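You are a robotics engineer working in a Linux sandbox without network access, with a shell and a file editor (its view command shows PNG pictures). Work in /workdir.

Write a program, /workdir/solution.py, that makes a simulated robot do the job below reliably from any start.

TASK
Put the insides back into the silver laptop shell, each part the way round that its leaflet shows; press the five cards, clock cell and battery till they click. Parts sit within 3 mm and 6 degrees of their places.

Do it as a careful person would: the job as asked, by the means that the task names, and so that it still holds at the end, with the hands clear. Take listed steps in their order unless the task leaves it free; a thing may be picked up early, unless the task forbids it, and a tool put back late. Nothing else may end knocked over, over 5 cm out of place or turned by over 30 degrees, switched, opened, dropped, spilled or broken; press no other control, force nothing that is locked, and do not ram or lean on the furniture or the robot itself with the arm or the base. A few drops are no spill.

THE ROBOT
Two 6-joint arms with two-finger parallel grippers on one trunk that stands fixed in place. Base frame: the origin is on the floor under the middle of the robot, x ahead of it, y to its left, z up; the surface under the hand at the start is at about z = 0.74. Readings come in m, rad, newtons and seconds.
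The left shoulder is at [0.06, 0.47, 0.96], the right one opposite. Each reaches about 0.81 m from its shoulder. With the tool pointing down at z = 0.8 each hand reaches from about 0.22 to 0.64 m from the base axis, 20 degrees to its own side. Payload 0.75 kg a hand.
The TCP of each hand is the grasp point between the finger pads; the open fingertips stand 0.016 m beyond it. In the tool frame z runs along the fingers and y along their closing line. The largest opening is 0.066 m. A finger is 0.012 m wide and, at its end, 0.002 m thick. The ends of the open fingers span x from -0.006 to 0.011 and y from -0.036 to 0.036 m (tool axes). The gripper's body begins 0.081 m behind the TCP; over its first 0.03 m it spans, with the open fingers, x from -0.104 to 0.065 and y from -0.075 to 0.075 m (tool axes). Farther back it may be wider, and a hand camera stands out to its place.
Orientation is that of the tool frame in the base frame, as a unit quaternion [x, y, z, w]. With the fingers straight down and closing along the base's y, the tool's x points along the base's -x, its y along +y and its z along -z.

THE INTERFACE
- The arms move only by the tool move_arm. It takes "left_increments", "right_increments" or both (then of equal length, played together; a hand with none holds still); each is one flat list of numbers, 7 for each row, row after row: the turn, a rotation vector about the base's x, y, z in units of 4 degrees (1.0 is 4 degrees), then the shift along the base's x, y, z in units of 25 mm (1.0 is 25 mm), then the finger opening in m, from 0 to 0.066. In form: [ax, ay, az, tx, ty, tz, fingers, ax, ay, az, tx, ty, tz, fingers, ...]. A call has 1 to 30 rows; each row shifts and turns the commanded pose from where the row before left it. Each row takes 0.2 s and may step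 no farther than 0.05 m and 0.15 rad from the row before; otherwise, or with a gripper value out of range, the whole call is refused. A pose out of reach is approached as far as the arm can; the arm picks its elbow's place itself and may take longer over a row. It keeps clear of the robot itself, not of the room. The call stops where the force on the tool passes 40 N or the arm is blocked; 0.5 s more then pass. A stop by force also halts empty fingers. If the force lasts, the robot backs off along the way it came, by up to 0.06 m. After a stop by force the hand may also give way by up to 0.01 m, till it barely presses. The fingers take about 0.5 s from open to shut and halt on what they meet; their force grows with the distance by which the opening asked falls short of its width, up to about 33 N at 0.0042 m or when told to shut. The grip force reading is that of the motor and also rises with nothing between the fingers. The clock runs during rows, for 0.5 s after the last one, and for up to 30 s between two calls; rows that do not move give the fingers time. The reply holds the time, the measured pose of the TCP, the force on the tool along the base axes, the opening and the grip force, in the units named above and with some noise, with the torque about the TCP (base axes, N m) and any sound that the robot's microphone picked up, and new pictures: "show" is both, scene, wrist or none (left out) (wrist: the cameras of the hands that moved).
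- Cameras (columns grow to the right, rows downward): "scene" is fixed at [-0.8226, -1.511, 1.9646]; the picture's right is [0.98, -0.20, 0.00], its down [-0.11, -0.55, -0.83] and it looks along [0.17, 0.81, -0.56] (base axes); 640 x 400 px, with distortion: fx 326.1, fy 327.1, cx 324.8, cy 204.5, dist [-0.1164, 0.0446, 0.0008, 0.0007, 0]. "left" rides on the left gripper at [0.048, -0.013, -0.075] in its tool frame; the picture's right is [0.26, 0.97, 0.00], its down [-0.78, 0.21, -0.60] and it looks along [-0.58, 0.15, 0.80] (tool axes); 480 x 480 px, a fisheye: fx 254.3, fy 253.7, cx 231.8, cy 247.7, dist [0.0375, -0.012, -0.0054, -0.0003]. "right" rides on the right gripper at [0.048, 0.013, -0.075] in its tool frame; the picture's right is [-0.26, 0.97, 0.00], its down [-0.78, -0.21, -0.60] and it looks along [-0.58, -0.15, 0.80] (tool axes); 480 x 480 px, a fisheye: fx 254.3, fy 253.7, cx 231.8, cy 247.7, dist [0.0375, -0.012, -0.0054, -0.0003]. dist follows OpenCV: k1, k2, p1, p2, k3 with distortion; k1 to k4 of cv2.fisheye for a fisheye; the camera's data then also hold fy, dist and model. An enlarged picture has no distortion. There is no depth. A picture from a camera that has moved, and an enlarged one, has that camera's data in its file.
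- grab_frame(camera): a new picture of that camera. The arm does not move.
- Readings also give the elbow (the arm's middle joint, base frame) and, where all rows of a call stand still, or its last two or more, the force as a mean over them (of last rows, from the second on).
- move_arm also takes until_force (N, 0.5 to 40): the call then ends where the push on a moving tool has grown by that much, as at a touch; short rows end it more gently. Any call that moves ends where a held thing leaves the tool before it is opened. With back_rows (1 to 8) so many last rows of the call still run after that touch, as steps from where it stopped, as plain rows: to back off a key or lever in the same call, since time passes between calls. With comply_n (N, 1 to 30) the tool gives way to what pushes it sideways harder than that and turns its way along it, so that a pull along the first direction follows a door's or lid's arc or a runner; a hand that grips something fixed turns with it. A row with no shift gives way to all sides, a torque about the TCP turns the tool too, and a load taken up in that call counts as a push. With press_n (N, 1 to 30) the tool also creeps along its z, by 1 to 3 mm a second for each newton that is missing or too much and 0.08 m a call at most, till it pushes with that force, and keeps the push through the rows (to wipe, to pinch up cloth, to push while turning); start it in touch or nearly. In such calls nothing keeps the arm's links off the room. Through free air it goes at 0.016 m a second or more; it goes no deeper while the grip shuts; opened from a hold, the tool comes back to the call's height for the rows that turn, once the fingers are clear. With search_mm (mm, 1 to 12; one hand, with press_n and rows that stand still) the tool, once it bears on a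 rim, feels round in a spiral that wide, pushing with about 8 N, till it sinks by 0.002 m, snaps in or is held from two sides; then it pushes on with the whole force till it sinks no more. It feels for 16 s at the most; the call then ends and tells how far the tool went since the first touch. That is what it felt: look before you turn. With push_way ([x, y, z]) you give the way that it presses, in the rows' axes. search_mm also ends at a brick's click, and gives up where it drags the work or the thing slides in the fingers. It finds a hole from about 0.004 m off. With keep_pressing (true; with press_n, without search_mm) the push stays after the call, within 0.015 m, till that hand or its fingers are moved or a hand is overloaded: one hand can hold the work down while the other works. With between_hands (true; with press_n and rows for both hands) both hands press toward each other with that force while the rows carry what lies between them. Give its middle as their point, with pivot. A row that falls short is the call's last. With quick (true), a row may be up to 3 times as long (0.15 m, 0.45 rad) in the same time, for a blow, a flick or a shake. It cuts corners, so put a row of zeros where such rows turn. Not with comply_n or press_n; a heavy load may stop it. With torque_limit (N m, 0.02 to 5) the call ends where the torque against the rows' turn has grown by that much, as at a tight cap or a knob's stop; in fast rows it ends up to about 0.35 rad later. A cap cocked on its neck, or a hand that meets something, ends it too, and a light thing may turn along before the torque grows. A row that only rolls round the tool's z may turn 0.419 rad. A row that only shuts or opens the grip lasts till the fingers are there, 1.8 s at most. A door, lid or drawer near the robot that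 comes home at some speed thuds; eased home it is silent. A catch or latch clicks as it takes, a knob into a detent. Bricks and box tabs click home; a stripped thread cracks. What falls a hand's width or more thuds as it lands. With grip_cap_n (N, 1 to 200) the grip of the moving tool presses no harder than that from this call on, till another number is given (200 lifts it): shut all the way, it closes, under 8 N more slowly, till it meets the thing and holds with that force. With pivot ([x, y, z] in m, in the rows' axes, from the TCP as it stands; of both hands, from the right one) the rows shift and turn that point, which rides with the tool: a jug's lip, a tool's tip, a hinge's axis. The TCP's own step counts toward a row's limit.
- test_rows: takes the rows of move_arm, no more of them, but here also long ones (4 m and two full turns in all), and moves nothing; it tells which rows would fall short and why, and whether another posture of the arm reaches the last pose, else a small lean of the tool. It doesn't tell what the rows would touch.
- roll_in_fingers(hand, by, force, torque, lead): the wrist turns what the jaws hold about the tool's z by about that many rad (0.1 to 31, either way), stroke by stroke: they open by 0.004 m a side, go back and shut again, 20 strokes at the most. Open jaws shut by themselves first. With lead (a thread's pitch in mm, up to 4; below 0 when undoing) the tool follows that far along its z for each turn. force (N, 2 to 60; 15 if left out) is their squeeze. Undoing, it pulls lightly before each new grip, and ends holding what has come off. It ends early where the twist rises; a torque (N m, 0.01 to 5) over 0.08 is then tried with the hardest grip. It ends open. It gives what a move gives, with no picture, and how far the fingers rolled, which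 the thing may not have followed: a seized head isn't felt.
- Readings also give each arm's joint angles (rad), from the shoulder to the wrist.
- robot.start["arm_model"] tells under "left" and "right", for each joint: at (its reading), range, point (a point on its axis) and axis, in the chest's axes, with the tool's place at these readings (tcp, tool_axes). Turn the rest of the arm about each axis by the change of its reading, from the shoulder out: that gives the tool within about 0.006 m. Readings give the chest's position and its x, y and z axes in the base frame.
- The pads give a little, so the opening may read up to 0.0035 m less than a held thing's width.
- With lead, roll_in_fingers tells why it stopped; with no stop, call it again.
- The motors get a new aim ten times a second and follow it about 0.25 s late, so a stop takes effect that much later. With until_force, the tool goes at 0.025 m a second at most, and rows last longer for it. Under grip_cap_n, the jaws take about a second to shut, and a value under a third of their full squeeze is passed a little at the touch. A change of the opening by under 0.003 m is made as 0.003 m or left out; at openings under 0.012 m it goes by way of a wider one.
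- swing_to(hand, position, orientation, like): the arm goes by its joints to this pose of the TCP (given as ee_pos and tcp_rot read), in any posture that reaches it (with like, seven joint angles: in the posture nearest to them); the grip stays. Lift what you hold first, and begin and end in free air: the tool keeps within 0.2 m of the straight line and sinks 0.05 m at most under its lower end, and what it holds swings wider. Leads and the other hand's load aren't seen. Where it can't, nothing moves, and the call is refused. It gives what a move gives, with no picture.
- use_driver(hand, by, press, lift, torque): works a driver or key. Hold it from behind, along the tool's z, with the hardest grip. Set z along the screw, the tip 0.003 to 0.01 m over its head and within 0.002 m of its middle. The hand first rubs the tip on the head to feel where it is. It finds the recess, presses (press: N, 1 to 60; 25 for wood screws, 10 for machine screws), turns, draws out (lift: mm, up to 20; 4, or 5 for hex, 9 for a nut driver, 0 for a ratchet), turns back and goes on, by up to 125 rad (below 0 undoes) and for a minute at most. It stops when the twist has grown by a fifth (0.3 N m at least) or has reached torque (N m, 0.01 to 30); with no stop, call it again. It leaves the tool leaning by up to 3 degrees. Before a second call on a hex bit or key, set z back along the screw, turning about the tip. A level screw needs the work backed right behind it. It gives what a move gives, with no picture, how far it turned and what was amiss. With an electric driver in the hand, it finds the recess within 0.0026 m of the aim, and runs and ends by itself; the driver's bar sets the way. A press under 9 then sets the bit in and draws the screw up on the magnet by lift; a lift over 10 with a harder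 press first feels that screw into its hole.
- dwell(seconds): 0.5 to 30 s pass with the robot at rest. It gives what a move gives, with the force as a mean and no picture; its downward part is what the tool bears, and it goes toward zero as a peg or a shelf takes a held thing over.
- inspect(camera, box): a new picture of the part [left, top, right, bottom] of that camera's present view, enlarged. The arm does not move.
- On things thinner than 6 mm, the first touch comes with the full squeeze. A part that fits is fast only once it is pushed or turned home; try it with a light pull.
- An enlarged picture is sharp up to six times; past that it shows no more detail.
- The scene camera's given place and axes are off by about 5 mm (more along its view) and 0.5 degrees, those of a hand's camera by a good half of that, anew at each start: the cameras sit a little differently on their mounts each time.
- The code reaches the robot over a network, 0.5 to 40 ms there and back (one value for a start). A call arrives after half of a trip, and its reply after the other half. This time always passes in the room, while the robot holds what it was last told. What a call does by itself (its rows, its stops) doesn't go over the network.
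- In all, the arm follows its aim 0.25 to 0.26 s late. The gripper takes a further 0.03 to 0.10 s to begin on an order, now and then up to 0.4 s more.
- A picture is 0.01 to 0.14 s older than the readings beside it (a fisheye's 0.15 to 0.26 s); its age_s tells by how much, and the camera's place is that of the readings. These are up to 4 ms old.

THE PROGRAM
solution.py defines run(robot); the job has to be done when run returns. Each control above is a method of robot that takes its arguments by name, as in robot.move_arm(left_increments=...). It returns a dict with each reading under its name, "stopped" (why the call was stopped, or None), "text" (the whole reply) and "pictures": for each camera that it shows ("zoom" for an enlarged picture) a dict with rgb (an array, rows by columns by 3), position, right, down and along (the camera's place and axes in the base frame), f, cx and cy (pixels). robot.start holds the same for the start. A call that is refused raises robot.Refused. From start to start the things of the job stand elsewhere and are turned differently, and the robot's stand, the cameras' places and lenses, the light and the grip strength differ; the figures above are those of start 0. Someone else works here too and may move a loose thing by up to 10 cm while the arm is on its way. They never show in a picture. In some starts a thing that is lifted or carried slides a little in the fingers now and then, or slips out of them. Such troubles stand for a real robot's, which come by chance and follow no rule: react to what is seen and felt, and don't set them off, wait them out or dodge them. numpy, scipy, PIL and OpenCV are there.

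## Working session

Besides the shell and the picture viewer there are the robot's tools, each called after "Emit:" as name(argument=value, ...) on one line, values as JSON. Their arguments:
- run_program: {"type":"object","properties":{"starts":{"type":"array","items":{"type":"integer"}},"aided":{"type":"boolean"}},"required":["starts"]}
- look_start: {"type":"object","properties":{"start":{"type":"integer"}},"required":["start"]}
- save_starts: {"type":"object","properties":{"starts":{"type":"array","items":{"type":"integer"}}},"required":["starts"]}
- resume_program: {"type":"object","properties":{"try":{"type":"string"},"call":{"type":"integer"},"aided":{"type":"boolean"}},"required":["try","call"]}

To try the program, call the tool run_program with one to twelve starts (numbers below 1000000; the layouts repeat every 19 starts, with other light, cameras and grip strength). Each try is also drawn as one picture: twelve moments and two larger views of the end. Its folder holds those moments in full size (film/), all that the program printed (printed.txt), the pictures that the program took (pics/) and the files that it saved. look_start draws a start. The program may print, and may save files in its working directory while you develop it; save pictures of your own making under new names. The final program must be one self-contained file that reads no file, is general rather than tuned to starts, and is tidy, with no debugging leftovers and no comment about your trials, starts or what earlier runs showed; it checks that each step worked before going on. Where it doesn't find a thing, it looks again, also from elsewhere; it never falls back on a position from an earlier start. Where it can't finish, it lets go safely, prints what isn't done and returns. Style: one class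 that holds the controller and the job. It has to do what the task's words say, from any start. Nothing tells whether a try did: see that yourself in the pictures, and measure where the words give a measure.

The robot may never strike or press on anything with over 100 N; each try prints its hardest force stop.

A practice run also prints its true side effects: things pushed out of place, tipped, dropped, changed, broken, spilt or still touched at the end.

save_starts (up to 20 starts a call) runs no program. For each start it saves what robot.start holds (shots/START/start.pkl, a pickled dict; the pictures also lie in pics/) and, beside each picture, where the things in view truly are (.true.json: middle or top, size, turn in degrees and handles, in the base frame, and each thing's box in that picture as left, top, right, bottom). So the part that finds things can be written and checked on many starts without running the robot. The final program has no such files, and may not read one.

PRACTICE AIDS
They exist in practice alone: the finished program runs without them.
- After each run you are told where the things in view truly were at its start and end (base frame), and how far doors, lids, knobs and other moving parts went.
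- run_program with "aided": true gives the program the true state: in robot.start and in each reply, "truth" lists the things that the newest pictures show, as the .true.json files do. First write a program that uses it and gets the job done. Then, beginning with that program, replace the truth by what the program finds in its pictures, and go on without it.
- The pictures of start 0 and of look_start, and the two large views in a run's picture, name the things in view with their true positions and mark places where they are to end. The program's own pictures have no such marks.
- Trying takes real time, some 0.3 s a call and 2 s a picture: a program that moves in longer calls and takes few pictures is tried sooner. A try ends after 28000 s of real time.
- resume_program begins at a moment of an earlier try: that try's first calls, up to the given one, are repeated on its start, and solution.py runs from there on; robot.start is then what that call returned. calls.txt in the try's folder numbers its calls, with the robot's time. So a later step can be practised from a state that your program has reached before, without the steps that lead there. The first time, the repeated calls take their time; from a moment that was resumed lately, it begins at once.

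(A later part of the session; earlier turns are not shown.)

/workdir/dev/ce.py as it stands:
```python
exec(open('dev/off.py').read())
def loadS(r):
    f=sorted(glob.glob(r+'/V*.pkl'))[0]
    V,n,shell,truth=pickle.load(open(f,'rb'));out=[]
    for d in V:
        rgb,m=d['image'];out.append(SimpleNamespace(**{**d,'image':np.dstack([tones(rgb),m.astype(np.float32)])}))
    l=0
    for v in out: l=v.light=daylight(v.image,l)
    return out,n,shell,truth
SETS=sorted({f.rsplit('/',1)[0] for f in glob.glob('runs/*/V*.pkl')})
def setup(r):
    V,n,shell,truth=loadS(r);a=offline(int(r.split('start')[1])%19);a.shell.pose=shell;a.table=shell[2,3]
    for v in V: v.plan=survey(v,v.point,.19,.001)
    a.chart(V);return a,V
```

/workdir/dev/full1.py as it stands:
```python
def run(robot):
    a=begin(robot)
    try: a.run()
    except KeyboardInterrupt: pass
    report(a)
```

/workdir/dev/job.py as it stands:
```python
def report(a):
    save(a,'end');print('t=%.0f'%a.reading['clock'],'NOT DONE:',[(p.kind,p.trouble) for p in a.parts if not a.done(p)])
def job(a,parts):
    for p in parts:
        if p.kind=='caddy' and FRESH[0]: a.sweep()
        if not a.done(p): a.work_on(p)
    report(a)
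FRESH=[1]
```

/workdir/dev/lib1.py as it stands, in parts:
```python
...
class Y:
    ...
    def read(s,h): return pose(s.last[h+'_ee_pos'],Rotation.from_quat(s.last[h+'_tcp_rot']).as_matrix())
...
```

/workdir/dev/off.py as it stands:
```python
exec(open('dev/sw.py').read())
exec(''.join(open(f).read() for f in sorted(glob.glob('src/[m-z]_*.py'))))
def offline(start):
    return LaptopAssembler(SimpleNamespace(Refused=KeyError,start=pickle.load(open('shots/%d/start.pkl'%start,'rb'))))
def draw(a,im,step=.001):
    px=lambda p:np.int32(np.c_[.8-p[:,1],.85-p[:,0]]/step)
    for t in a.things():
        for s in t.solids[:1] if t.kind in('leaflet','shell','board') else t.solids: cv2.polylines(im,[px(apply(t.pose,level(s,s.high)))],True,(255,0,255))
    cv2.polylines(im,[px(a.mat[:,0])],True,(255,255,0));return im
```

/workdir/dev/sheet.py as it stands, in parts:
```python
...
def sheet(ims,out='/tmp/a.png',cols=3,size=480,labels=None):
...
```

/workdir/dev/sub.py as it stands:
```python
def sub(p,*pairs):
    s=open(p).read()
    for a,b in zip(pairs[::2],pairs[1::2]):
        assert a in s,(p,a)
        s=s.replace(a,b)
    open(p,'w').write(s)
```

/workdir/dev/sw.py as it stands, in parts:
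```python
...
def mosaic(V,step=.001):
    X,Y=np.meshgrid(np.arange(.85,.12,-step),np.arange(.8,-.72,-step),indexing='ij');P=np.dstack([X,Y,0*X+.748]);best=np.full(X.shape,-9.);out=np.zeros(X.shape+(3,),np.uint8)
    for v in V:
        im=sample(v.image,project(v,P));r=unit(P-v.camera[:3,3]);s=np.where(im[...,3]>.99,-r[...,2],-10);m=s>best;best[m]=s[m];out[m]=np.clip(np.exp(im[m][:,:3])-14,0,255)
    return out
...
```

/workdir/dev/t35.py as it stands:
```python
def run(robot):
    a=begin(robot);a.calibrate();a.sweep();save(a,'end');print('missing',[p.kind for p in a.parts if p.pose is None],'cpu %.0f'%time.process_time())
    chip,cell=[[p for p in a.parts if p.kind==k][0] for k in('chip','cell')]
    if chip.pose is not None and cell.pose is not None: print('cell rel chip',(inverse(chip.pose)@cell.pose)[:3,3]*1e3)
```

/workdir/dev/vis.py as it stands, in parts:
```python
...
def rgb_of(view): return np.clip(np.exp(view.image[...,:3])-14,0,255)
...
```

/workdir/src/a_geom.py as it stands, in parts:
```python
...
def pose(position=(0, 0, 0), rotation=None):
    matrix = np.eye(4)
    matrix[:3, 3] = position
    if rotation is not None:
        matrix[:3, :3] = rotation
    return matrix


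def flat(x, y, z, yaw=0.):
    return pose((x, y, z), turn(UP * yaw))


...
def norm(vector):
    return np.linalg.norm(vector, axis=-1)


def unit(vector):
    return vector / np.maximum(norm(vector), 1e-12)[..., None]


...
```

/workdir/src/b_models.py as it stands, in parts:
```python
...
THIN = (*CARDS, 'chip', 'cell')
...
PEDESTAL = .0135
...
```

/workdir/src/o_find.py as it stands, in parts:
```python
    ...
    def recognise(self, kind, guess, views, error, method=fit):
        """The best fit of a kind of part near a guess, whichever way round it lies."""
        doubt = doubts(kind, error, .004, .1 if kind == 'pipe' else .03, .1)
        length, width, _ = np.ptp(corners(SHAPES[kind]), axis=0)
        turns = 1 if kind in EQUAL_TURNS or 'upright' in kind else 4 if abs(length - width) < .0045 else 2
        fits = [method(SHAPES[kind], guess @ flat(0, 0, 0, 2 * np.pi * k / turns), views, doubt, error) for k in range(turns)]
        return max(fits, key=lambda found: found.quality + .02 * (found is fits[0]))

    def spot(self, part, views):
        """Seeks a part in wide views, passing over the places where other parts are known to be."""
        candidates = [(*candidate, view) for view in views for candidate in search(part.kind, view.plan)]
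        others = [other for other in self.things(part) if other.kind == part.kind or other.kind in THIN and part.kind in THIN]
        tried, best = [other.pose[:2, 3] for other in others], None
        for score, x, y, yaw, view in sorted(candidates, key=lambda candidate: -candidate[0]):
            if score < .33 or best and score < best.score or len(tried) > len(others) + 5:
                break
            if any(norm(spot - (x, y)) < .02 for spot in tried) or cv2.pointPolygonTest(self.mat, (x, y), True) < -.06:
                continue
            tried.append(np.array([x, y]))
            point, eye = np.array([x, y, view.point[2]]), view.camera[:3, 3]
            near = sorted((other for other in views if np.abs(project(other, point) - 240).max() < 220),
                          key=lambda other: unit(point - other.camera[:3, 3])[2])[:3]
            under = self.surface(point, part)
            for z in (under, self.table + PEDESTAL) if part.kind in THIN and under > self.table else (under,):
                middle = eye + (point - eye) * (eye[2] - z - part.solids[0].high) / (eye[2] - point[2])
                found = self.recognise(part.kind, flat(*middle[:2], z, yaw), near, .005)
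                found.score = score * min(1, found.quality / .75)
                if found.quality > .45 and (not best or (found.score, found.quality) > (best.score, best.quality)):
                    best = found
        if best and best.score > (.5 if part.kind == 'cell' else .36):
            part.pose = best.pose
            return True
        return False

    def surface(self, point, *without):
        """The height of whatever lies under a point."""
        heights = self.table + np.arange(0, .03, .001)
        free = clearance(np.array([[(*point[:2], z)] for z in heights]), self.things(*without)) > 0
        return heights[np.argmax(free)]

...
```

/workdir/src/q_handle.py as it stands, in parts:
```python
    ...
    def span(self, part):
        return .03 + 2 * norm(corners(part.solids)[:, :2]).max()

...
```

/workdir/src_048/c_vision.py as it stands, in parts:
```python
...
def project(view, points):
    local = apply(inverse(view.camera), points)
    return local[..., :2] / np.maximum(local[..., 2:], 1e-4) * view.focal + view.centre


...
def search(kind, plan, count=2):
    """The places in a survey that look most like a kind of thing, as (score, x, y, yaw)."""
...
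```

View /tmp/a.png

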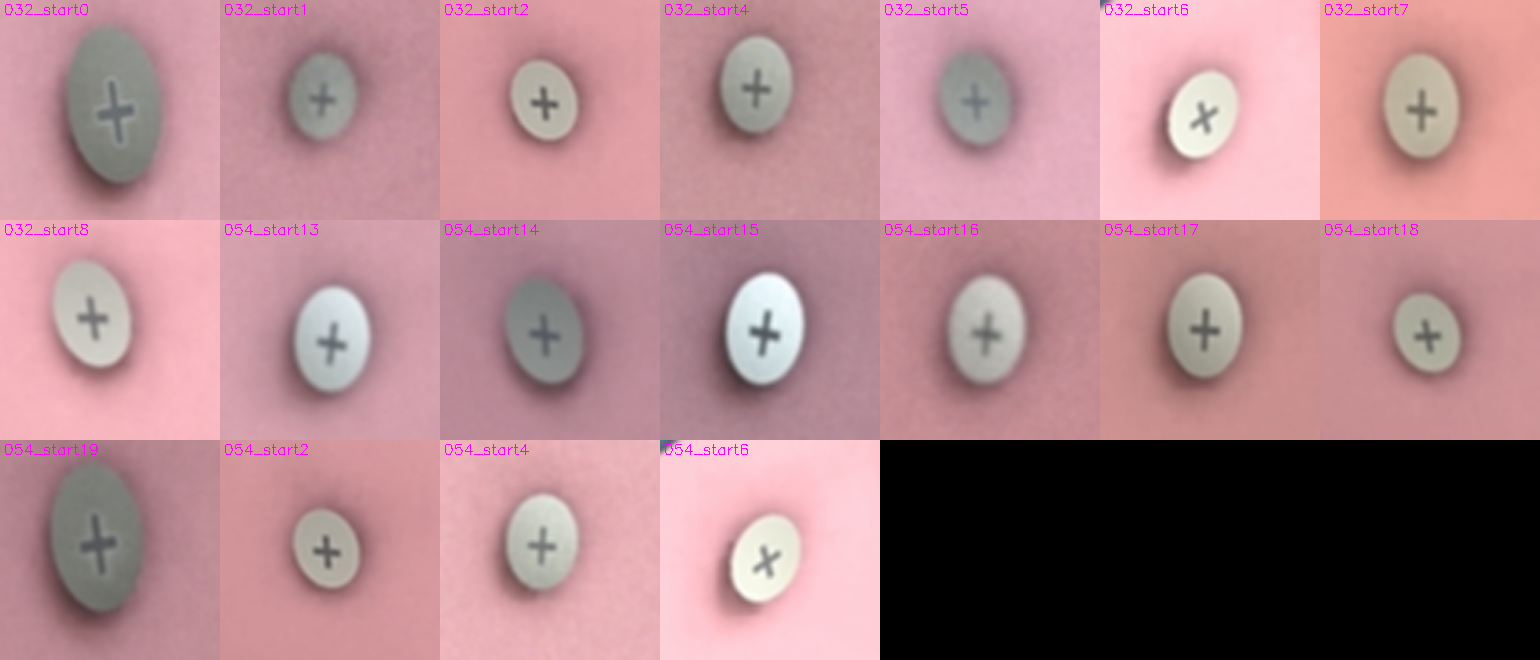

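```bash
cd /workdir && ls runs/034_start*/ | head -40; cat dev/sheet.py
```

```text
runs/034_start10/:
F.pkl
calls.txt
film
film.png
log.txt
pics
printed.txt
solution.py

runs/034_start11/:
F.pkl
calls.txt
film
film.png
log.txt
pics
printed.txt
solution.py

runs/034_start12/:
F.pkl
calls.txt
film
film.png
log.txt
pics
printed.txt
solution.py

runs/034_start9/:
F.pkl
calls.txt
film
film.png
log.txt
pics
printed.txt
solution.py
import cv2,numpy as np,pickle,sys
def sheet(ims,out='/tmp/a.png',cols=3,size=480,labels=None):
    t=[]
    for i,im in enumerate(ims):
        s=size/max(im.shape[:2]); im=cv2.resize(im,None,fx=s,fy=s,interpolation=cv2.INTER_AREA if s<1 else cv2.INTER_CUBIC)
        if im.ndim==2: im=np.dstack([im]*3)
        c=np.zeros((size,size,3),np.uint8);c[:im.shape[0],:im.shape[1]]=im[:size,:size]
        if labels: cv2.putText(c,str(labels[i]),(3,14),0,.5,(255,0,255),1)
        t.append(c)
    while len(t)%cols: t.append(t[0]*0)
    cv2.imwrite(out,np.vstack([np.hstack(t[i:i+cols]) for i in range(0,len(t),cols)])[...,::-1])
if __name__=='__main__':
    P=pickle.load(open(sys.argv[1],'rb'))
    ks=sys.argv[3:]
    sheet([np.rot90(P[k]['rgb'],2).copy() for k in ks],sys.argv[2],labels=ks)
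```

```bash
cd /workdir && cat > /tmp/c2.py <<'EOF'
exec(open('dev/ce.py').read())
R=pickle.load(open('/tmp/cells.pkl','rb'))
ims=[];lb=[]
for r,p in R.items():
    a,V=setup(r);cell=a.parts[7]
    C=sorted([(*c,v) for v in V for c in search('cell',v.plan)],key=lambda c:-c[0])
    print(r)
    for s,x,y,yaw,v in C[:7]:
        d=norm(p[:2]-(x,y))
        point, eye = np.array([x, y, v.point[2]]), v.camera[:3, 3]
        near = sorted((o for o in V if np.abs(project(o, point) - 240).max() < 220),key=lambda o: unit(point - o.camera[:3, 3])[2])[:3]
        q=[]
        for z in (a.table,a.table+.0135):
            middle = eye + (point - eye) * (eye[2] - z - .0032) / (eye[2] - point[2])
            f=a.recognise('cell',flat(*middle[:2],z,0),near,.005);q.append('q%.2f n%d z%.1f'%(f.quality,f.count,f.pose[2,3]*1e3-740))
        print('   %.2f %4.0f %4.0f d%4.0f %s'%(s,x*1e3,y*1e3,d*1e3,'TRUE' if d<.015 else '    '),len(near),q)
        if d>.015 and s>.45 and len(ims)<42:
            u=project(v,point);im=cv2.getRectSubPix(rgb_of(v).astype(np.uint8),(70,70),tuple(map(float,u)));ims.append(cv2.resize(im,(280,280),interpolation=cv2.INTER_CUBIC));lb.append(r[5:]+' %.2f'%s)
sheet(ims,cols=7,size=200,labels=lb)
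EOF
time python3 /tmp/c2.py
```

```text
runs/032_start0
   0.67  574 -353 d   1 TRUE 3 ['q0.21 n17 z1.1', 'q0.21 n19 z13.8']
   0.61  575 -355 d   1 TRUE 3 ['q0.34 n29 z-1.4', 'q0.20 n18 z13.9']
   0.54  445 -385 d 133      3 ['q0.47 n41 z2.0', 'q0.59 n55 z11.9']
   0.51  461 -365 d 114      3 ['q0.47 n41 z1.3', 'q0.59 n51 z11.7']
   0.51  460 -197 d 194      3 ['q0.51 n33 z1.3', 'q0.51 n38 z11.4']
   0.51  661  362 d 721      3 ['q0.68 n57 z1.2', 'q0.40 n35 z12.0']
   0.50  600  372 d 726      3 ['q0.38 n33 z0.3', 'q0.56 n49 z14.5']
runs/032_start1
   0.73  472 -304 d   4 TRUE 3 ['q0.76 n67 z7.6', 'q0.68 n62 z10.4']
   0.55  744  320 d 677      3 ['q0.47 n14 z0.3', 'q0.50 n16 z13.9']
   0.54  729  368 d 716      3 ['q0.60 n38 z1.9', 'q0.42 n27 z14.4']
   0.53  279   30 d 385      2 ['q0.72 n41 z5.4', 'q0.62 n38 z11.6']
   0.52  730  365 d 713      3 ['q0.70 n44 z1.8', 'q0.65 n42 z14.9']
   0.49  386 -362 d 108      3 ['q0.56 n41 z3.5', 'q0.51 n39 z11.2']
   0.48  292   50 d 396      3 ['q0.59 n34 z3.0', 'q0.70 n43 z12.8']
runs/032_start2
   0.75  495 -394 d   4 TRUE 3 ['q0.27 n24 z1.6', 'q0.10 n9 z12.8']
   0.72  497 -388 d   2 TRUE 3 ['q0.11 n10 z0.1', 'q0.23 n20 z12.3']
   0.56  620  106 d 511      3 ['q0.55 n53 z-0.7', 'q0.35 n36 z13.3']
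   0.56  619   89 d 495      3 ['q0.46 n45 z-0.9', 'q0.57 n59 z9.5']
   0.53  725 -359 d 231      3 ['q0.61 n53 z-0.8', 'q0.56 n53 z9.8']
   0.52  525  264 d 655      3 ['q0.35 n32 z0.6', 'q0.43 n40 z13.4']
   0.52  727 -358 d 233      3 ['q0.62 n55 z-0.9', 'q0.60 n56 z9.3']
runs/032_start4
   0.72  452 -312 d   6 TRUE 2 ['q0.48 n26 z1.6', 'q0.14 n8 z13.2']
   0.68  459 -312 d   4 TRUE 2 ['q0.27 n15 z-0.3', 'q0.16 n9 z12.9']
   0.55  678  436 d 777      2 ['q0.41 n24 z1.3', 'q0.55 n33 z14.5']
   0.54  686  393 d 738      2 ['q0.68 n38 z1.1', 'q0.54 n32 z12.7']
   0.54  687  390 d 736      2 ['q0.66 n37 z1.0', 'q0.33 n20 z13.5']
   0.51  677  439 d 779      2 ['q0.41 n24 z1.3', 'q0.35 n21 z13.1']
   0.50  493  553 d 862      3 ['q0.74 n39 z-1.1', 'q0.68 n38 z11.3']
runs/032_start5
   0.73  466 -384 d   1 TRUE 3 ['q0.49 n43 z5.6', 'q0.54 n50 z15.2']
   0.65  465 -391 d   7 TRUE 3 ['q0.58 n51 z4.7', 'q0.54 n50 z15.3']
   0.62  468 -390 d   6 TRUE 3 ['q0.57 n50 z4.0', 'q0.56 n52 z15.5']
   0.59  469 -384 d   2 TRUE 3 ['q0.50 n44 z3.9', 'q0.56 n52 z15.4']
   0.56  577  490 d 881      3 ['q0.53 n47 z1.8', 'q0.57 n53 z14.5']
   0.55  246 -203 d 286      3 ['q0.54 n30 z2.5', 'q0.65 n39 z14.6']
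   0.55  241 -180 d 305      3 ['q0.72 n54 z4.7', 'q0.58 n46 z13.5']
runs/032_start6
   0.74  504 -438 d   1 TRUE 3 ['q0.30 n26 z1.4', 'q0.23 n21 z13.5']
   0.73  502 -444 d   6 TRUE 3 ['q0.24 n14 z-0.0', 'q0.30 n19 z14.0']
   0.55  680  187 d 650      3 ['q0.51 n37 z-2.3', 'q0.47 n30 z13.1']
   0.54  683  182 d 646      3 ['q0.62 n46 z-4.7', 'q0.26 n19 z13.4']
   0.52  629  123 d 575      3 ['q0.53 n49 z-1.7', 'q0.39 n37 z13.5']
   0.51  271  -88 d 420      3 ['q0.80 n44 z-0.1', 'q0.60 n34 z13.0']
   0.51  615  139 d 588      3 ['q0.46 n42 z-0.6', 'q0.18 n17 z13.9']
runs/032_start7
   0.78  436 -339 d   4 TRUE 2 ['q0.54 n30 z1.6', 'q0.53 n31 z12.5']
   0.65  441 -339 d   5 TRUE 2 ['q0.53 n30 z-0.3', 'q0.53 n31 z12.4']
   0.56  340 -462 d 159      2 ['q0.43 n25 z0.6', 'q0.60 n37 z14.0']
   0.54  552  274 d 620      3 ['q0.62 n55 z1.0', 'q0.59 n48 z8.6']
   0.54  551  278 d 624      3 ['q0.58 n52 z0.6', 'q0.49 n45 z11.3']
   0.52  633  467 d 826      3 ['q0.58 n48 z-0.4', 'q0.35 n30 z11.0']
   0.51  506  263 d 603      3 ['q0.63 n55 z0.3', 'q0.37 n34 z8.1']
runs/032_start8
   0.74  435 -408 d   7 TRUE 3 ['q0.43 n38 z5.3', 'q0.51 n47 z12.1']
   0.74  441 -407 d   6 TRUE 3 ['q0.33 n29 z1.5', 'q0.53 n49 z12.1']
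   0.70  441 -401 d   3 TRUE 3 ['q0.49 n43 z2.8', 'q0.52 n48 z12.1']
   0.66  437 -402 d   1 TRUE 3 ['q0.37 n32 z2.1', 'q0.54 n50 z12.1']
   0.54  612  398 d 818      3 ['q0.66 n57 z-2.2', 'q0.49 n45 z13.4']
   0.53  591  417 d 833      3 ['q0.60 n52 z-1.9', 'q0.52 n48 z10.9']
   0.52  294 -482 d 165      2 ['q0.53 n29 z-0.0', 'q0.69 n41 z12.8']
runs/054_start13
   0.72  435 -314 d   1 TRUE 2 ['q0.56 n32 z3.7', 'q0.51 n30 z14.7']
   0.65  440 -315 d   6 TRUE 2 ['q0.54 n31 z1.9', 'q0.51 n30 z14.8']
   0.56  351 -383 d 107      2 ['q0.76 n41 z3.4', 'q0.60 n36 z15.0']
   0.52  505  408 d 726      3 ['q0.42 n36 z0.4', 'q0.36 n34 z15.6']
   0.51  555  410 d 735      3 ['q0.33 n29 z3.0', 'q0.51 n46 z16.7']
   0.50  505  402 d 720      3 ['q0.42 n36 z2.5', 'q0.36 n34 z15.5']
   0.49  590  255 d 591      3 ['q0.72 n67 z2.0', 'q0.55 n52 z13.3']
runs/054_start14
   0.78  436 -397 d   3 TRUE 3 ['q0.61 n54 z4.2', 'q0.76 n70 z13.8']
   0.68  440 -397 d   6 TRUE 3 ['q0.55 n48 z2.5', 'q0.76 n70 z13.8']
   0.67  435 -392 d   2 TRUE 3 ['q0.65 n57 z3.8', 'q0.76 n70 z13.8']
   0.63  437 -392 d   2 TRUE 3 ['q0.65 n57 z3.9', 'q0.76 n70 z13.9']
   0.52  612  204 d 623      3 ['q0.60 n55 z0.6', 'q0.40 n35 z11.2']
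   0.52  633  201 d 626      3 ['q0.57 n51 z-0.6', 'q0.48 n41 z11.4']
   0.52  602  392 d 803      3 ['q0.65 n55 z0.2', 'q0.49 n43 z11.0']
runs/054_start15
   0.66  433 -294 d   4 TRUE 3 ['q0.66 n59 z1.9', 'q0.47 n43 z11.8']
   0.60  429 -295 d   1 TRUE 3 ['q0.66 n59 z1.4', 'q0.49 n45 z11.9']
   0.53  524  439 d 739      3 ['q0.49 n43 z-1.4', 'q0.53 n49 z12.0']
   0.52  602  346 d 663      3 ['q0.67 n56 z-0.9', 'q0.35 n31 z14.9']
   0.50  661  410 d 741      2 ['q0.60 n34 z-1.4', 'q0.02 n1 z12.6']
   0.49  525  435 d 735      3 ['q0.43 n38 z0.7', 'q0.53 n49 z12.1']
   0.49  476  422 d 718      3 ['q0.48 n42 z3.1', 'q0.62 n58 z13.3']
runs/054_start16
   0.74  424 -307 d   0 TRUE 3 ['q0.32 n28 z1.9', 'q0.38 n35 z13.6']
   0.61  429 -307 d   5 TRUE 3 ['q0.47 n41 z2.5', 'q0.37 n34 z13.6']
   0.55  282 -303 d 142      2 ['q0.77 n31 z2.5', 'q0.63 n27 z10.1']
   0.53  626  434 d 768      3 ['q0.60 n52 z-2.9', 'q0.48 n44 z9.8']
   0.53  487  393 d 702      3 ['q0.51 n45 z1.2', 'q0.42 n39 z14.4']
   0.53  487  389 d 698      3 ['q0.39 n34 z0.9', 'q0.37 n34 z13.8']
   0.51  626  428 d 762      3 ['q0.61 n54 z-2.7', 'q0.37 n33 z10.6']
runs/054_start17
   0.75  439 -321 d   2 TRUE 2 ['q0.57 n30 z2.3', 'q0.40 n23 z13.9']
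   0.65  444 -321 d   4 TRUE 2 ['q0.49 n26 z0.8', 'q0.40 n23 z13.9']
   0.55  369 -404 d 111      3 ['q0.63 n52 z3.3', 'q0.61 n51 z12.4']
   0.54  369 -384 d  97      3 ['q0.57 n48 z3.0', 'q0.64 n54 z13.0']
   0.53  682  258 d 626      3 ['q0.69 n35 z0.5', 'q0.53 n24 z13.5']
   0.53  579  214 d 551      3 ['q0.70 n60 z0.4', 'q0.57 n51 z8.3']
   0.52  371 -404 d 110      3 ['q0.59 n50 z2.6', 'q0.59 n48 z12.1']
runs/054_start18
   0.74  498 -400 d   4 TRUE 3 ['q0.19 n17 z2.4', 'q0.17 n16 z14.2']
   0.73  497 -395 d   1 TRUE 3 ['q0.15 n13 z2.5', 'q0.19 n18 z14.3']
   0.56  589  404 d 806      3 ['q0.36 n32 z2.5', 'q0.47 n43 z11.5']
   0.53  408 -432 d  96      3 ['q0.63 n55 z3.5', 'q0.63 n55 z11.3']
   0.53  590  407 d 809      3 ['q0.40 n35 z2.0', 'q0.26 n24 z14.8']
   0.52  412 -431 d  91      3 ['q0.59 n51 z3.5', 'q0.66 n60 z11.7']
   0.52  631  428 d 835      3 ['q0.56 n50 z2.1', 'q0.69 n61 z12.3']
runs/054_start19
   0.72  574 -354 d   3 TRUE 3 ['q0.14 n12 z1.3', 'q0.24 n21 z14.5']
   0.67  577 -355 d   5 TRUE 3 ['q0.18 n16 z1.5', 'q0.23 n20 z14.5']
   0.54  446 -386 d 134      3 ['q0.65 n56 z4.9', 'q0.68 n64 z12.2']
   0.54  547  360 d 711      3 ['q0.42 n37 z0.7', 'q0.43 n39 z14.7']
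   0.53  550  362 d 713      3 ['q0.30 n26 z1.9', 'q0.43 n39 z15.1']
   0.53  460 -369 d 117      3 ['q0.61 n51 z4.0', 'q0.66 n56 z12.2']
   0.53  462 -368 d 114      3 ['q0.58 n49 z3.1', 'q0.63 n56 z12.5']
runs/054_start2
   0.74  494 -395 d   3 TRUE 3 ['q0.26 n23 z1.7', 'q0.21 n20 z13.4']
   0.72  495 -390 d   2 TRUE 3 ['q0.39 n34 z3.1', 'q0.32 n29 z12.8']
   0.57  621  103 d 511      3 ['q0.63 n59 z-0.0', 'q0.39 n39 z14.3']
   0.55  620   86 d 494      3 ['q0.46 n45 z-1.7', 'q0.27 n28 z12.9']
   0.53  724 -361 d 233      3 ['q0.61 n55 z1.2', 'q0.67 n64 z10.7']
   0.52  523  259 d 651      3 ['q0.34 n30 z-1.1', 'q0.42 n39 z14.0']
   0.52  725 -361 d 234      3 ['q0.61 n54 z1.2', 'q0.53 n50 z11.7']
runs/054_start4
   0.74  453 -310 d   2 TRUE 3 ['q0.43 n35 z0.7', 'q0.43 n37 z11.8']
   0.70  458 -310 d   4 TRUE 2 ['q0.30 n17 z0.2', 'q0.15 n9 z13.2']
   0.54  685  392 d 737      2 ['q0.68 n38 z-0.0', 'q0.61 n36 z12.9']
   0.53  676  434 d 775      2 ['q0.38 n23 z0.7', 'q0.49 n29 z13.9']
   0.52  685  388 d 733      2 ['q0.51 n29 z-0.4', 'q0.34 n20 z15.6']
   0.51  676  438 d 779      2 ['q0.67 n39 z0.6', 'q0.43 n26 z13.7']
   0.50  491  552 d 861      3 ['q0.76 n41 z-1.2', 'q0.52 n28 z11.8']
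runs/054_start6
   0.74  504 -436 d   3 TRUE 3 ['q0.30 n26 z1.8', 'q0.22 n21 z14.0']
   0.74  503 -442 d   5 TRUE 3 ['q0.12 n7 z1.0', 'q0.45 n28 z13.9']
   0.54  680  187 d 649      3 ['q0.57 n51 z-0.4', 'q0.51 n40 z12.0']
   0.54  269  -86 d 421      3 ['q0.81 n44 z0.4', 'q0.59 n35 z13.1']
   0.53  680  184 d 647      3 ['q0.54 n49 z-0.2', 'q0.34 n30 z11.1']
   0.53  625  125 d 576      3 ['q0.60 n55 z-0.6', 'q0.51 n47 z14.6']
   0.50  614  139 d 587      3 ['q0.44 n41 z1.0', 'q0.37 n35 z14.8']
real	1m6.140s
user	1m6.259s
sys	0m0.939s
```

```bash
cd /workdir && grep -h -r 'fit cell' runs/0[45]*/log.txt | wc -l; grep -r 'fit cell' runs/0[45]*/log.txt | cut -c1-140 | tail -70
```

```text
104
runs/048_start0/log.txt:605      fit cell q0.88 n106 [0.1 -0.1 -0.2 | -0.2 -0.1 0.0] z38.4
runs/048_start0/log.txt:2156      fit cell q1.00 n196 [0.5 -0.2 -0.2 | 0.1 -0.1 0.0] z14.1
runs/048_start0/log.txt:2165      fit cell q0.98 n116 [-0.1 0.2 0.2 | 0.0 -0.5 -0.0] z31.5
runs/048_start0/log.txt:2169      fit cell q0.94 n113 [-0.1 -0.1 0.0 | -0.1 -0.2 0.0] z40.0
runs/048_start0/log.txt:2191      fit cell q0.94 n184 [0.1 0.3 -0.3 | 0.1 -0.0 0.0] z14.3
runs/048_start0/log.txt:2200      fit cell q0.99 n120 [-0.5 -0.5 -0.3 | 0.0 -0.4 0.0] z32.0
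runs/048_start0/log.txt:2205      fit cell q0.89 n109 [-0.1 0.1 0.0 | -0.3 -0.0 -0.0] z41.4
runs/048_start0/log.txt:2227      fit cell q1.00 n189 [0.3 -0.3 -0.6 | 0.0 -0.1 0.0] z14.0
runs/048_start0/log.txt:2233      fit cell q0.95 n110 [0.1 0.3 -0.0 | 0.1 -0.2 0.0] z30.2
runs/048_start0/log.txt:2250      fit cell q1.00 n202 [-0.7 -0.4 -1.0 | 0.0 -0.0 0.0] z0.7
runs/048_start0/log.txt:2256      fit cell q1.00 n120 [-0.0 0.5 0.1 | -0.2 -0.2 -0.0] z20.4
runs/048_start0/log.txt:2259      fit cell q0.90 n109 [-0.0 -0.1 -0.1 | -0.1 -0.2 0.0] z41.2
runs/048_start0/log.txt:2283      fit cell q1.00 n196 [-0.3 -0.3 -0.6 | 0.0 -0.0 0.0] z0.8
runs/048_start0/log.txt:2289      fit cell q1.00 n119 [-0.1 0.1 -0.1 | -0.3 -0.5 -0.0] z19.2
runs/048_start0/log.txt:2294      fit cell q0.93 n111 [-0.0 -0.1 -0.2 | -0.0 -0.2 0.0] z42.6
runs/048_start0/log.txt:2695      fit cell q1.00 n202 [0.1 1.1 -1.5 | -0.0 0.0 0.0] z0.5
runs/048_start0/log.txt:2701      fit cell q0.94 n117 [0.2 0.2 -0.3 | 0.2 0.4 -0.0] z18.8
runs/048_start0/log.txt:2704      fit cell q0.97 n120 [-0.0 -0.1 -0.1 | 0.0 0.3 0.0] z42.3
runs/048_start0/log.txt:2727      fit cell q1.00 n196 [0.3 -1.2 -0.8 | 0.1 -0.0 0.0] z0.5
runs/048_start0/log.txt:2739      fit cell q1.00 n189 [-0.5 1.1 -0.9 | 0.0 0.0 0.0] z0.6
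runs/048_start0/log.txt:2745      fit cell q0.94 n118 [0.1 -0.6 0.1 | 0.1 0.1 0.0] z19.4
runs/048_start0/log.txt:2749      fit cell q0.93 n118 [-0.1 0.0 -0.1 | 0.6 0.2 0.0] z40.9
runs/048_start0/log.txt:2771      fit cell q1.00 n196 [-0.1 0.5 -0.8 | -0.0 0.0 0.0] z0.5
runs/048_start0/log.txt:2777      fit cell q0.99 n114 [0.3 -0.2 1.4 | -0.4 -0.4 0.0] z19.4
runs/048_start0/log.txt:2791      fit cell q1.00 n196 [-0.1 -0.0 -0.8 | 0.0 0.0 0.0] z0.6
runs/048_start0/log.txt:2797      fit cell q1.00 n127 [0.3 -0.0 0.0 | 0.1 0.5 0.0] z17.9
runs/048_start0/log.txt:2802      fit cell q0.95 n120 [-0.1 0.0 -0.2 | 0.4 0.7 0.0] z41.7
runs/048_start1/log.txt:415      fit cell q1.00 n202 [-0.0 0.2 0.1 | 0.0 0.1 0.0] z13.8
runs/048_start1/log.txt:423      fit cell q0.99 n114 [0.4 0.7 0.0 | 0.6 -0.4 0.0] z31.5
runs/048_start1/log.txt:426      fit cell q0.96 n114 [-0.0 -0.1 0.1 | 0.9 -0.6 0.0] z38.2
runs/048_start1/log.txt:452      fit cell q0.44 n43 [1.9 -1.2 1.9 | 0.0 0.2 -0.0] z-738.1
runs/048_start1/log.txt:452      fit cell q0.40 n42 [0.9 1.4 2.3 | -0.3 -0.2 0.0] z-736.2
runs/048_start1/log.txt:452      fit cell q0.40 n42 [-1.9 -0.1 3.4 | -0.4 -0.4 -0.0] z-735.2
runs/048_start1/log.txt:452      fit cell q0.57 n60 [1.4 -1.3 1.0 | -0.0 0.0 -0.0] z-737.6
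runs/048_start1/log.txt:452      fit cell q0.42 n44 [0.5 -1.9 3.2 | 0.0 -0.2 -0.0] z-735.4
runs/048_start1/log.txt:452      fit cell q0.82 n86 [-0.3 2.7 -0.7 | -0.2 -0.2 0.0] z-739.2
runs/048_start5/log.txt:425      fit cell q1.00 n222 [0.1 0.6 -0.5 | 0.0 -0.2 0.0] z13.8
runs/048_start5/log.txt:434      fit cell q1.00 n138 [0.3 0.8 -0.7 | 1.3 0.1 -0.0] z31.8
runs/048_start5/log.txt:437      fit cell q0.77 n108 [-0.3 -0.3 1.0 | 1.4 -4.1 0.0] z39.0
runs/048_start5/log.txt:459      fit cell q0.82 n60 [3.6 2.8 1.1 | -0.2 0.4 0.0] z-738.9
runs/048_start5/log.txt:459      fit cell q0.55 n58 [-2.0 0.8 -5.4 | -0.4 0.1 0.0] z-689.0
runs/048_start5/log.txt:459      fit cell q0.25 n27 [-2.3 -1.6 -0.6 | 0.1 -0.2 -0.0] z-684.2
runs/048_start5/log.txt:459      fit cell q0.52 n55 [1.0 1.1 -2.0 | -0.2 0.2 0.0] z-685.6
runs/048_start5/log.txt:459      fit cell q0.47 n50 [-2.5 -2.3 -1.2 | 0.2 -0.2 -0.0] z-684.8
runs/048_start5/log.txt:459      fit cell q0.45 n48 [-0.8 2.3 -1.4 | -0.3 0.0 -0.0] z-684.9
runs/048_start5/log.txt:465      fit cell q0.58 n100 [-0.7 -0.1 0.0 | 0.2 -0.5 0.0] z14.0
runs/048_start5/log.txt:465      fit cell q0.52 n92 [-2.8 -1.1 1.4 | 0.3 -0.2 0.0] z15.3
runs/048_start5/log.txt:465      fit cell q0.58 n99 [2.1 -0.1 -0.0 | 0.2 -0.5 -0.0] z13.9
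runs/048_start5/log.txt:465      fit cell q0.56 n101 [-0.6 -2.8 0.4 | 0.4 -0.2 -0.0] z14.3
runs/048_start5/log.txt:465      fit cell q0.54 n97 [1.0 -0.4 3.7 | 1.1 -0.2 -0.0] z17.7
runs/048_start5/log.txt:471      fit cell q0.92 n94 [0.1 1.3 1.9 | 1.9 -2.8 -0.0] z33.6
runs/048_start5/log.txt:484      fit cell q0.92 n204 [0.6 0.3 -0.8 | 0.0 -0.1 0.0] z0.7
runs/048_start5/log.txt:490      fit cell q1.00 n122 [0.8 -0.1 1.9 | -6.7 1.2 0.0] z22.1
runs/048_start5/log.txt:501      fit cell q0.99 n213 [0.6 0.3 -1.0 | 0.0 -0.1 0.0] z0.6
runs/048_start5/log.txt:507      fit cell q0.98 n150 [-0.4 0.1 -0.1 | 0.2 -0.5 0.0] z19.8
runs/048_start5/log.txt:509      fit cell q0.77 n119 [-0.0 -0.1 0.5 | -0.2 0.2 -0.0] z37.6
runs/048_start5/log.txt:529      fit cell q1.00 n106 [0.1 -0.2 1.1 | 0.0 -0.0 0.0] z-738.9
runs/048_start5/log.txt:529      fit cell q0.48 n51 [-0.8 2.1 2.8 | -0.1 0.0 -0.0] z-736.4
runs/048_start5/log.txt:529      fit cell q1.00 n107 [-2.9 0.6 0.4 | -0.0 -0.3 0.0] z-738.7
runs/048_start7/log.txt:640      fit cell q1.00 n216 [-0.0 -0.4 -0.5 | -0.1 0.0 0.0] z13.1
runs/048_start7/log.txt:646      fit cell q0.99 n140 [-0.2 0.9 -0.2 | -0.2 -0.3 -0.0] z31.2
runs/048_start7/log.txt:649      fit cell q0.57 n89 [0.0 -1.6 -3.2 | 5.9 5.5 -0.1] z33.3
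runs/048_start7/log.txt:649      fit cell q0.92 n131 [-2.8 0.3 1.2 | 0.2 -1.7 0.0] z37.7
runs/048_start7/log.txt:679      fit cell q1.00 n105 [0.0 -0.1 1.0 | 0.1 0.0 0.0] z-739.0
runs/048_start7/log.txt:679      fit cell q1.00 n106 [0.1 -0.2 -0.3 | 0.0 0.0 0.0] z-738.9
runs/053_start8/log.txt:671      fit cell q1.00 n221 [0.6 -0.4 -0.9 | -0.1 -0.1 -0.0] z12.4
runs/053_start8/log.txt:677      fit cell q1.00 n148 [0.0 -0.0 -0.7 | 0.1 -1.0 0.0] z31.6
runs/053_start8/log.txt:680      fit cell q0.79 n119 [-0.0 0.1 0.6 | 0.4 0.5 0.0] z35.6
runs/053_start8/log.txt:698      fit cell q1.00 n109 [-0.4 0.2 1.5 | 0.0 0.0 -0.0] z-738.5
runs/053_start8/log.txt:698      fit cell q1.00 n110 [-0.4 1.2 1.4 | -0.1 0.0 0.0] z-738.3
```

```bash
cd /workdir && cat dev/sub.py && python3 - <<'EOF'
exec(open('dev/sub.py').read())
sub('src/o_find.py','''            for z in (under, self.table + PEDESTAL) if part.kind in THIN and under > self.table else (under,):
                middle = eye + (point - eye) * (eye[2] - z - part.solids[0].high) / (eye[2] - point[2])
                found = self.recognise(part.kind, flat(*middle[:2], z, yaw), near, .005)
                found.score = score * min(1, found.quality / .75)
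                if found.quality > .45 and (not best or (found.score, found.quality) > (best.score, best.quality)):
                    best = found
        if best and best.score > (.5 if part.kind == 'cell' else .36):
''','''            for z in (self.table + PEDESTAL, under) if part.kind in THIN and under > self.table else (under,):
                guess = flat(*(eye + (point - eye) * (eye[2] - z - part.solids[0].high) / (eye[2] - point[2]))[:2], z, yaw)
                found = self.recognise(part.kind, guess, near, .005) if part.kind != 'cell' else SimpleNamespace(pose=guess, quality=1)
                found.score = score * min(1, found.quality / .75)
                if found.quality > .45 and (not best or (found.score, found.quality) > (best.score, best.quality)):
                    best = found
        if best and best.score > (.6 if part.kind == 'cell' else .36):
''','''"""Seeks a part in wide views, passing over the places where other parts are known to be."""''','''"""Seeks a part in wide views, passing over the places where other parts are known to be.
        The cell is too small there for its edges to be fitted, and goes by its colours alone."""''')
EOF
cat > /tmp/c3.py <<'EOF'
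exec(open('dev/ce.py').read())
R=pickle.load(open('/tmp/cells.pkl','rb'))
for r,p in list(R.items())[int(sys.argv[1])::2]:
    a,V=setup(r);t=time.process_time()
    for part in sorted(a.parts,key=lambda p:-a.span(p)): a.spot(part,V)
    cell=a.parts[7];print(r,'missing',[q.kind for q in a.parts if q.pose is None],None if cell.pose is None else (cell.pose[:3,3]-p)*1e3,'cpu %.0f'%(time.process_time()-t),[(q.kind[:3],round(q.pose[2,3]*1e3-740)) for q in a.parts if q.pose is not None and abs(q.pose[2,3]-.74-.0135*(q.kind in THIN))>.003],flush=True)
EOF
(OMP_NUM_THREADS=1 python3 /tmp/c3.py 0 & OMP_NUM_THREADS=1 python3 /tmp/c3.py 1; wait); grep -h STATE runs/053_start2/log.txt | head -3;  grep -h STATE runs/048_start1/log.txt | head -3
```

```text
def sub(p,*pairs):
    s=open(p).read()
    for a,b in zip(pairs[::2],pairs[1::2]):
        assert a in s,(p,a)
        s=s.replace(a,b)
    open(p,'w').write(s)
runs/032_start1 missing [] [-3.31 -3.34 -2.37] cpu 24 [('pip', -3), ('sto', 8), ('spe', -5)]
runs/032_start0 missing [] [-0.49  0.96  0.23] cpu 25 [('chi', 10), ('pip', 6), ('rea', 4)]
runs/032_start4 missing [] [-4.7  -3.82 -3.93] cpu 24 [('pip', -3), ('rad', 10)]
runs/032_start2 missing [] [-1.86 -2.24 -4.28] cpu 24 [('pip', 5)]
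runs/032_start6 missing [] [-0.37 -1.99 -3.91] cpu 23 [('mem', 9), ('por', -3)]
runs/032_start5 missing [] [-1.05 -3.11 -4.65] cpu 23 [('blo', 3), ('jac', 3), ('chi', 17), ('sto', 17), ('por', 3), ('rea', 3), ('cad', 4), ('spe', 5), ('spe', 4), ('bat', 4)]
runs/032_start8 missing [] [-2.78 -4.42 -3.23] cpu 24 [('pip', -5), ('rad', 10)]
runs/032_start7 missing [] [-1.06 -2.81 -5.3 ] cpu 23 [('mem', 10), ('mem', 9), ('rad', 10)]
runs/054_start14 missing [] [ 0.63 -1.71 -2.52] cpu 23 [('mem', 10), ('rad', 10), ('bat', -3)]
runs/054_start13 missing [] [ 1.4   0.48 -2.01] cpu 24 [('blo', 4), ('pip', 7)]
runs/054_start16 missing [] [ 0.44 -0.94 -2.36] cpu 24 [('spe', -4), ('hin', -3)]
runs/054_start15 missing ['jack'] [-0.39 -0.93 -1.3 ] cpu 25 [('mem', 10), ('sto', 10)]
runs/054_start18 missing [] [ 0.26 -1.88 -1.89] cpu 24 [('mod', 9), ('rad', 9), ('dri', -3), ('spe', -3), ('bat', -3)]
runs/054_start17 missing [] [-1.14 -2.03 -1.64] cpu 25 [('pip', 5), ('mem', 10), ('mem', 10), ('rad', 10)]
runs/054_start2 missing [] [-0.39 -1.7  -5.07] cpu 25 [('pip', 4)]
runs/054_start19 missing [] [-1.49 -3.03 -3.23] cpu 25 [('pip', 6)]
runs/054_start6 missing [] [ 1.17 -0.94 -4.07] cpu 25 []
runs/054_start4 missing [] [-1.79 -2.14 -3.91] cpu 25 [('pip', -4)]
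80 STATE blower t=169 cpu=40
87 STATE blower t=217 cpu=41
126 STATE jack t=278 cpu=43
80 STATE blower t=166 cpu=45
117 STATE jack t=249 cpu=46
149 STATE board t=303 cpu=48
```

```bash
cd /workdir && cat > /tmp/c4.py <<'EOF'
exec(open('dev/ce.py').read())
a,V=setup('runs/054_start15')
for part in sorted(a.parts,key=lambda p:-a.span(p)): a.spot(part,V)
im=draw(a,mosaic(V));cv2.imwrite('/tmp/a.png',im[...,::-1])
C=sorted([(*c,v) for v in V for c in search('jack',v.plan)],key=lambda c:-c[0])
for s,x,y,yaw,v in C[:7]:
    point, eye = np.array([x, y, v.point[2]]), v.camera[:3, 3]
    near = sorted((o for o in V if np.abs(project(o, point) - 240).max() < 220),key=lambda o: unit(point - o.camera[:3, 3])[2])[:3]
    z=a.surface(point);middle = eye + (point - eye) * (eye[2] - z - .0144) / (eye[2] - point[2])
    f=a.recognise('jack',flat(*middle[:2],z,yaw),near,.005);print('%.2f'%s,x,y,z,f.quality,f.count,len(near))
EOF
python3 /tmp/c4.py
```

```text
0.36 0.21699999999999997 -0.427 0.7392062803338425 0.8918755043401024 58 2
0.36 0.546 0.09699999999999999 0.7582062803338425 0.3506466866244057 24 3
0.35 0.55 0.11 0.7582062803338425 0.2946842708925181 22 3
0.34 0.293 0.513 0.7492062803338425 0.39669109197451063 36 3
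0.34 0.287 0.514 0.7492062803338425 0.4360178762340369 36 3
0.33 0.22099999999999997 -0.425 0.7392062803338425 0.9462409218781557 61 2
0.31 0.21699999999999997 -0.432 0.7392062803338425 0.8589812809728056 53 2
```

View /tmp/a.png

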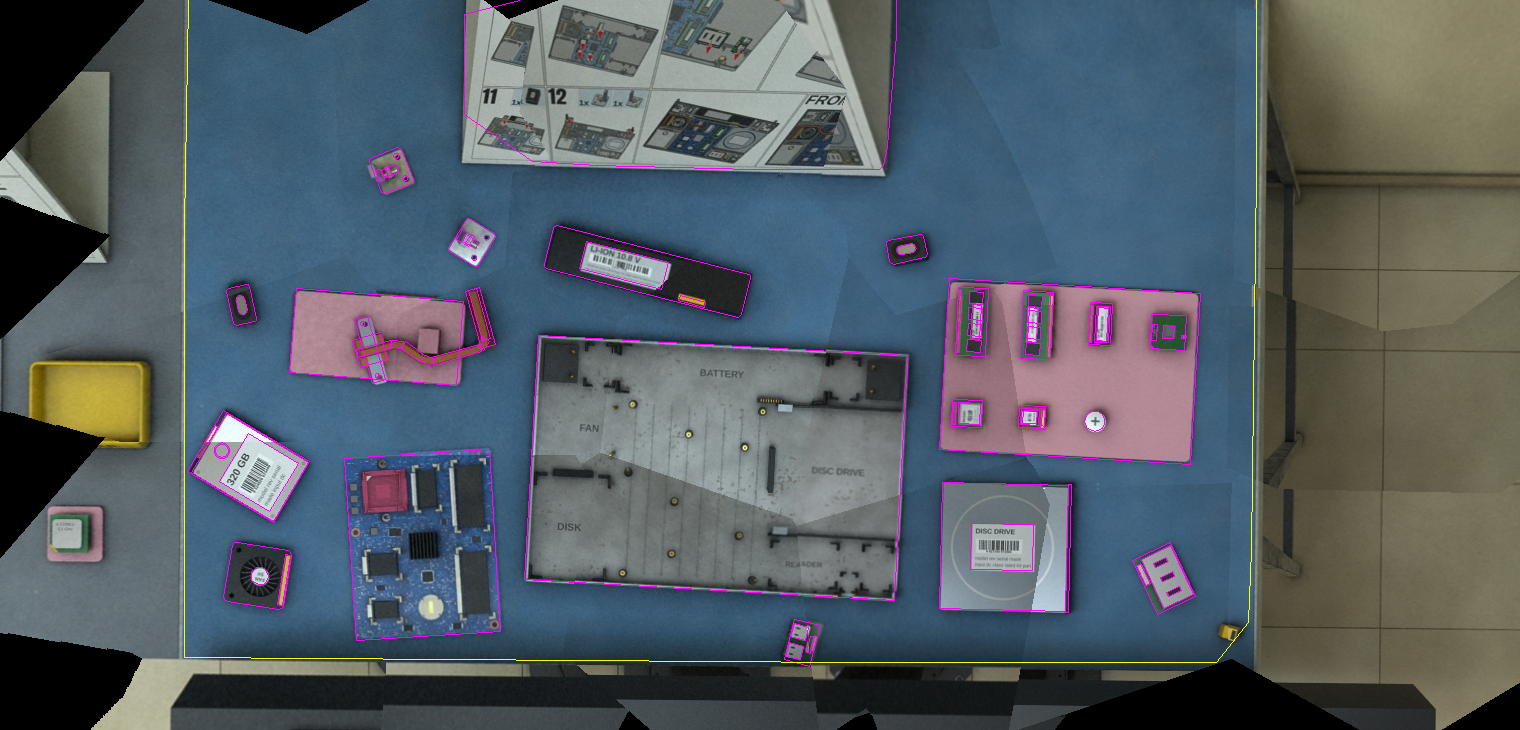

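```bash
cd /workdir && python3 - <<'EOF'
exec(open('dev/sub.py').read())
sub('src/o_find.py','if score < .33 or best','if score < .27 or best',
"if best and best.score > (.6 if part.kind == 'cell' else .36):","if best and best.score > (.6 if part.kind == 'cell' else .27 if best.quality > .8 else .36):")
EOF
bash dev/mk.sh dev/dbg.py dev/job.py dev/full1.py; rm -rf runs/00* runs/01[0-9]_* ; du -sh runs
```

```text
1895 solution.py
8.9G	runs
```

Emit:
run_program(starts=[2,4], aided=true)

```text
start 2: the program ran to its end; ended at 4007 s after 2101 calls; force stops 3, the hardest at 40 N; side effects: none; picture: runs/055_start2/film.png
truly, at the start (base frame, m): silver laptop shell middle [0.376, -0.015, 0.749], turned 88.0 degrees; blue main board middle [0.374, 0.28, 0.748], turned -85.0 degrees; black blower middle [0.281, 0.459, 0.745], turned 2.0 degrees; disk caddy middle [0.378, 0.445, 0.745], turned 168.0 degrees; slim disc drive middle [0.312, -0.323, 0.747], turned 19.0 degrees; card reader middle [0.355, -0.457, 0.744], turned 45.0 degrees; small port board middle [0.713, -0.355, 0.744], turned 32.0 degrees; yellow charging jack middle [0.421, -0.291, 0.747], turned 164.0 degrees; small speaker middle [0.716, 0.337, 0.746], turned -43.0 degrees; left lid hinge middle [0.568, 0.165, 0.766], turned 79.0 degrees; small speaker middle [0.728, -0.267, 0.746], turned 179.0 degrees; right lid hinge middle [0.631, 0.091, 0.766], turned 82.0 degrees; copper heat pipe middle [0.55, 0.312, 0.753], turned -95.0 degrees; dual core chip middle [0.585, -0.461, 0.755], turned 1.0 degrees; long battery block middle [0.613, -0.073, 0.749], turned 119.0 degrees; memory card middle [0.583, -0.265, 0.754], turned -89.0 degrees
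truly, at the end (base frame, m): silver laptop shell middle [0.382, 0.008, 0.749], turned 89.0 degrees; blue main board middle [0.407, -0.016, 0.756], turned 89.0 degrees; black blower middle [0.347, -0.12, 0.749], turned 89.0 degrees; disk caddy middle [0.445, -0.137, 0.749], turned 89.0 degrees; slim disc drive middle [0.377, 0.136, 0.755], turned -6.0 degrees; card reader middle [0.476, 0.098, 0.748], turned 89.0 degrees; small port board middle [0.477, 0.17, 0.748], turned 89.0 degrees; yellow charging jack middle [0.492, 0.142, 0.751], turned 89.0 degrees; small speaker middle [0.288, 0.132, 0.75], turned 89.0 degrees; left lid hinge middle [0.284, -0.152, 0.776], turned 90.0 degrees; small speaker middle [0.284, -0.113, 0.75], turned -92.0 degrees; right lid hinge middle [0.29, 0.17, 0.776], turned 86.0 degrees; copper heat pipe middle [0.347, -0.104, 0.752], turned 89.0 degrees; dual core chip middle [0.349, -0.051, 0.753], turned 89.0 degrees; long battery block middle [0.289, 0.006, 0.766], turned 88.0 degrees; memory card middle [0.448, 0.033, 0.754], turned 89.0 degrees
WATCHDOG
t=4007 NOT DONE: [('drive', 'it would not go into its place'), ('battery', 'it was not found')]

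start 4: the program ran to its end; ended at 2118 s after 1119 calls; force stops 0; side effects: none; picture: runs/055_start4/film.png
truly, at the start (base frame, m): silver laptop shell middle [0.372, 0.053, 0.749], turned -86.0 degrees; blue main board middle [0.327, 0.34, 0.748], turned -88.0 degrees; black blower middle [0.228, 0.514, 0.745], turned 88.0 degrees; disk caddy middle [0.333, 0.489, 0.745], turned -39.0 degrees; slim disc drive middle [0.292, -0.242, 0.747], turned 158.0 degrees; card reader middle [0.296, -0.39, 0.744], turned -55.0 degrees; small port board middle [0.214, -0.365, 0.744], turned 109.0 degrees; small speaker middle [0.587, 0.279, 0.746], turned -63.0 degrees; left lid hinge middle [0.502, 0.562, 0.766], turned -170.0 degrees; small speaker middle [0.664, -0.336, 0.746], turned -178.0 degrees; right lid hinge middle [0.577, 0.181, 0.766], turned 161.0 degrees; copper heat pipe middle [0.631, 0.397, 0.746], turned 12.0 degrees; dual core chip middle [0.547, -0.38, 0.755], turned 1.0 degrees; long battery block middle [0.579, 0.021, 0.749], turned 104.0 degrees; memory card middle [0.542, -0.184, 0.754], turned -89.0 degrees; memory card middle [0.544, -0.249, 0.754], turned 91.0 degrees
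truly, at the end (base frame, m): silver laptop shell middle [0.372, 0.056, 0.749], turned -87.0 degrees; blue main board middle [0.346, 0.076, 0.756], turned -87.0 degrees; black blower middle [0.396, 0.185, 0.749], turned -86.0 degrees; disk caddy middle [0.298, 0.194, 0.749], turned -87.0 degrees; slim disc drive middle [0.381, -0.065, 0.751], turned -86.0 degrees; card reader middle [0.286, -0.042, 0.748], turned -87.0 degrees; small port board middle [0.29, -0.114, 0.748], turned -87.0 degrees; yellow charging jack middle [0.273, -0.087, 0.751], turned -87.0 degrees; small speaker middle [0.463, 0.183, 0.753], turned -87.0 degrees; left lid hinge middle [0.46, 0.222, 0.776], turned -88.0 degrees; small speaker middle [0.475, -0.061, 0.75], turned -87.0 degrees; right lid hinge middle [0.478, -0.099, 0.776], turned -87.0 degrees; long battery block middle [0.467, 0.061, 0.753], turned -87.0 degrees; memory card middle [0.396, 0.029, 0.754], turned -87.0 degrees; memory card middle [0.308, 0.024, 0.754], turned -87.0 degrees; radio card middle [0.327, 0.117, 0.754], turned -86.0 degrees
t=2118 NOT DONE: []
```

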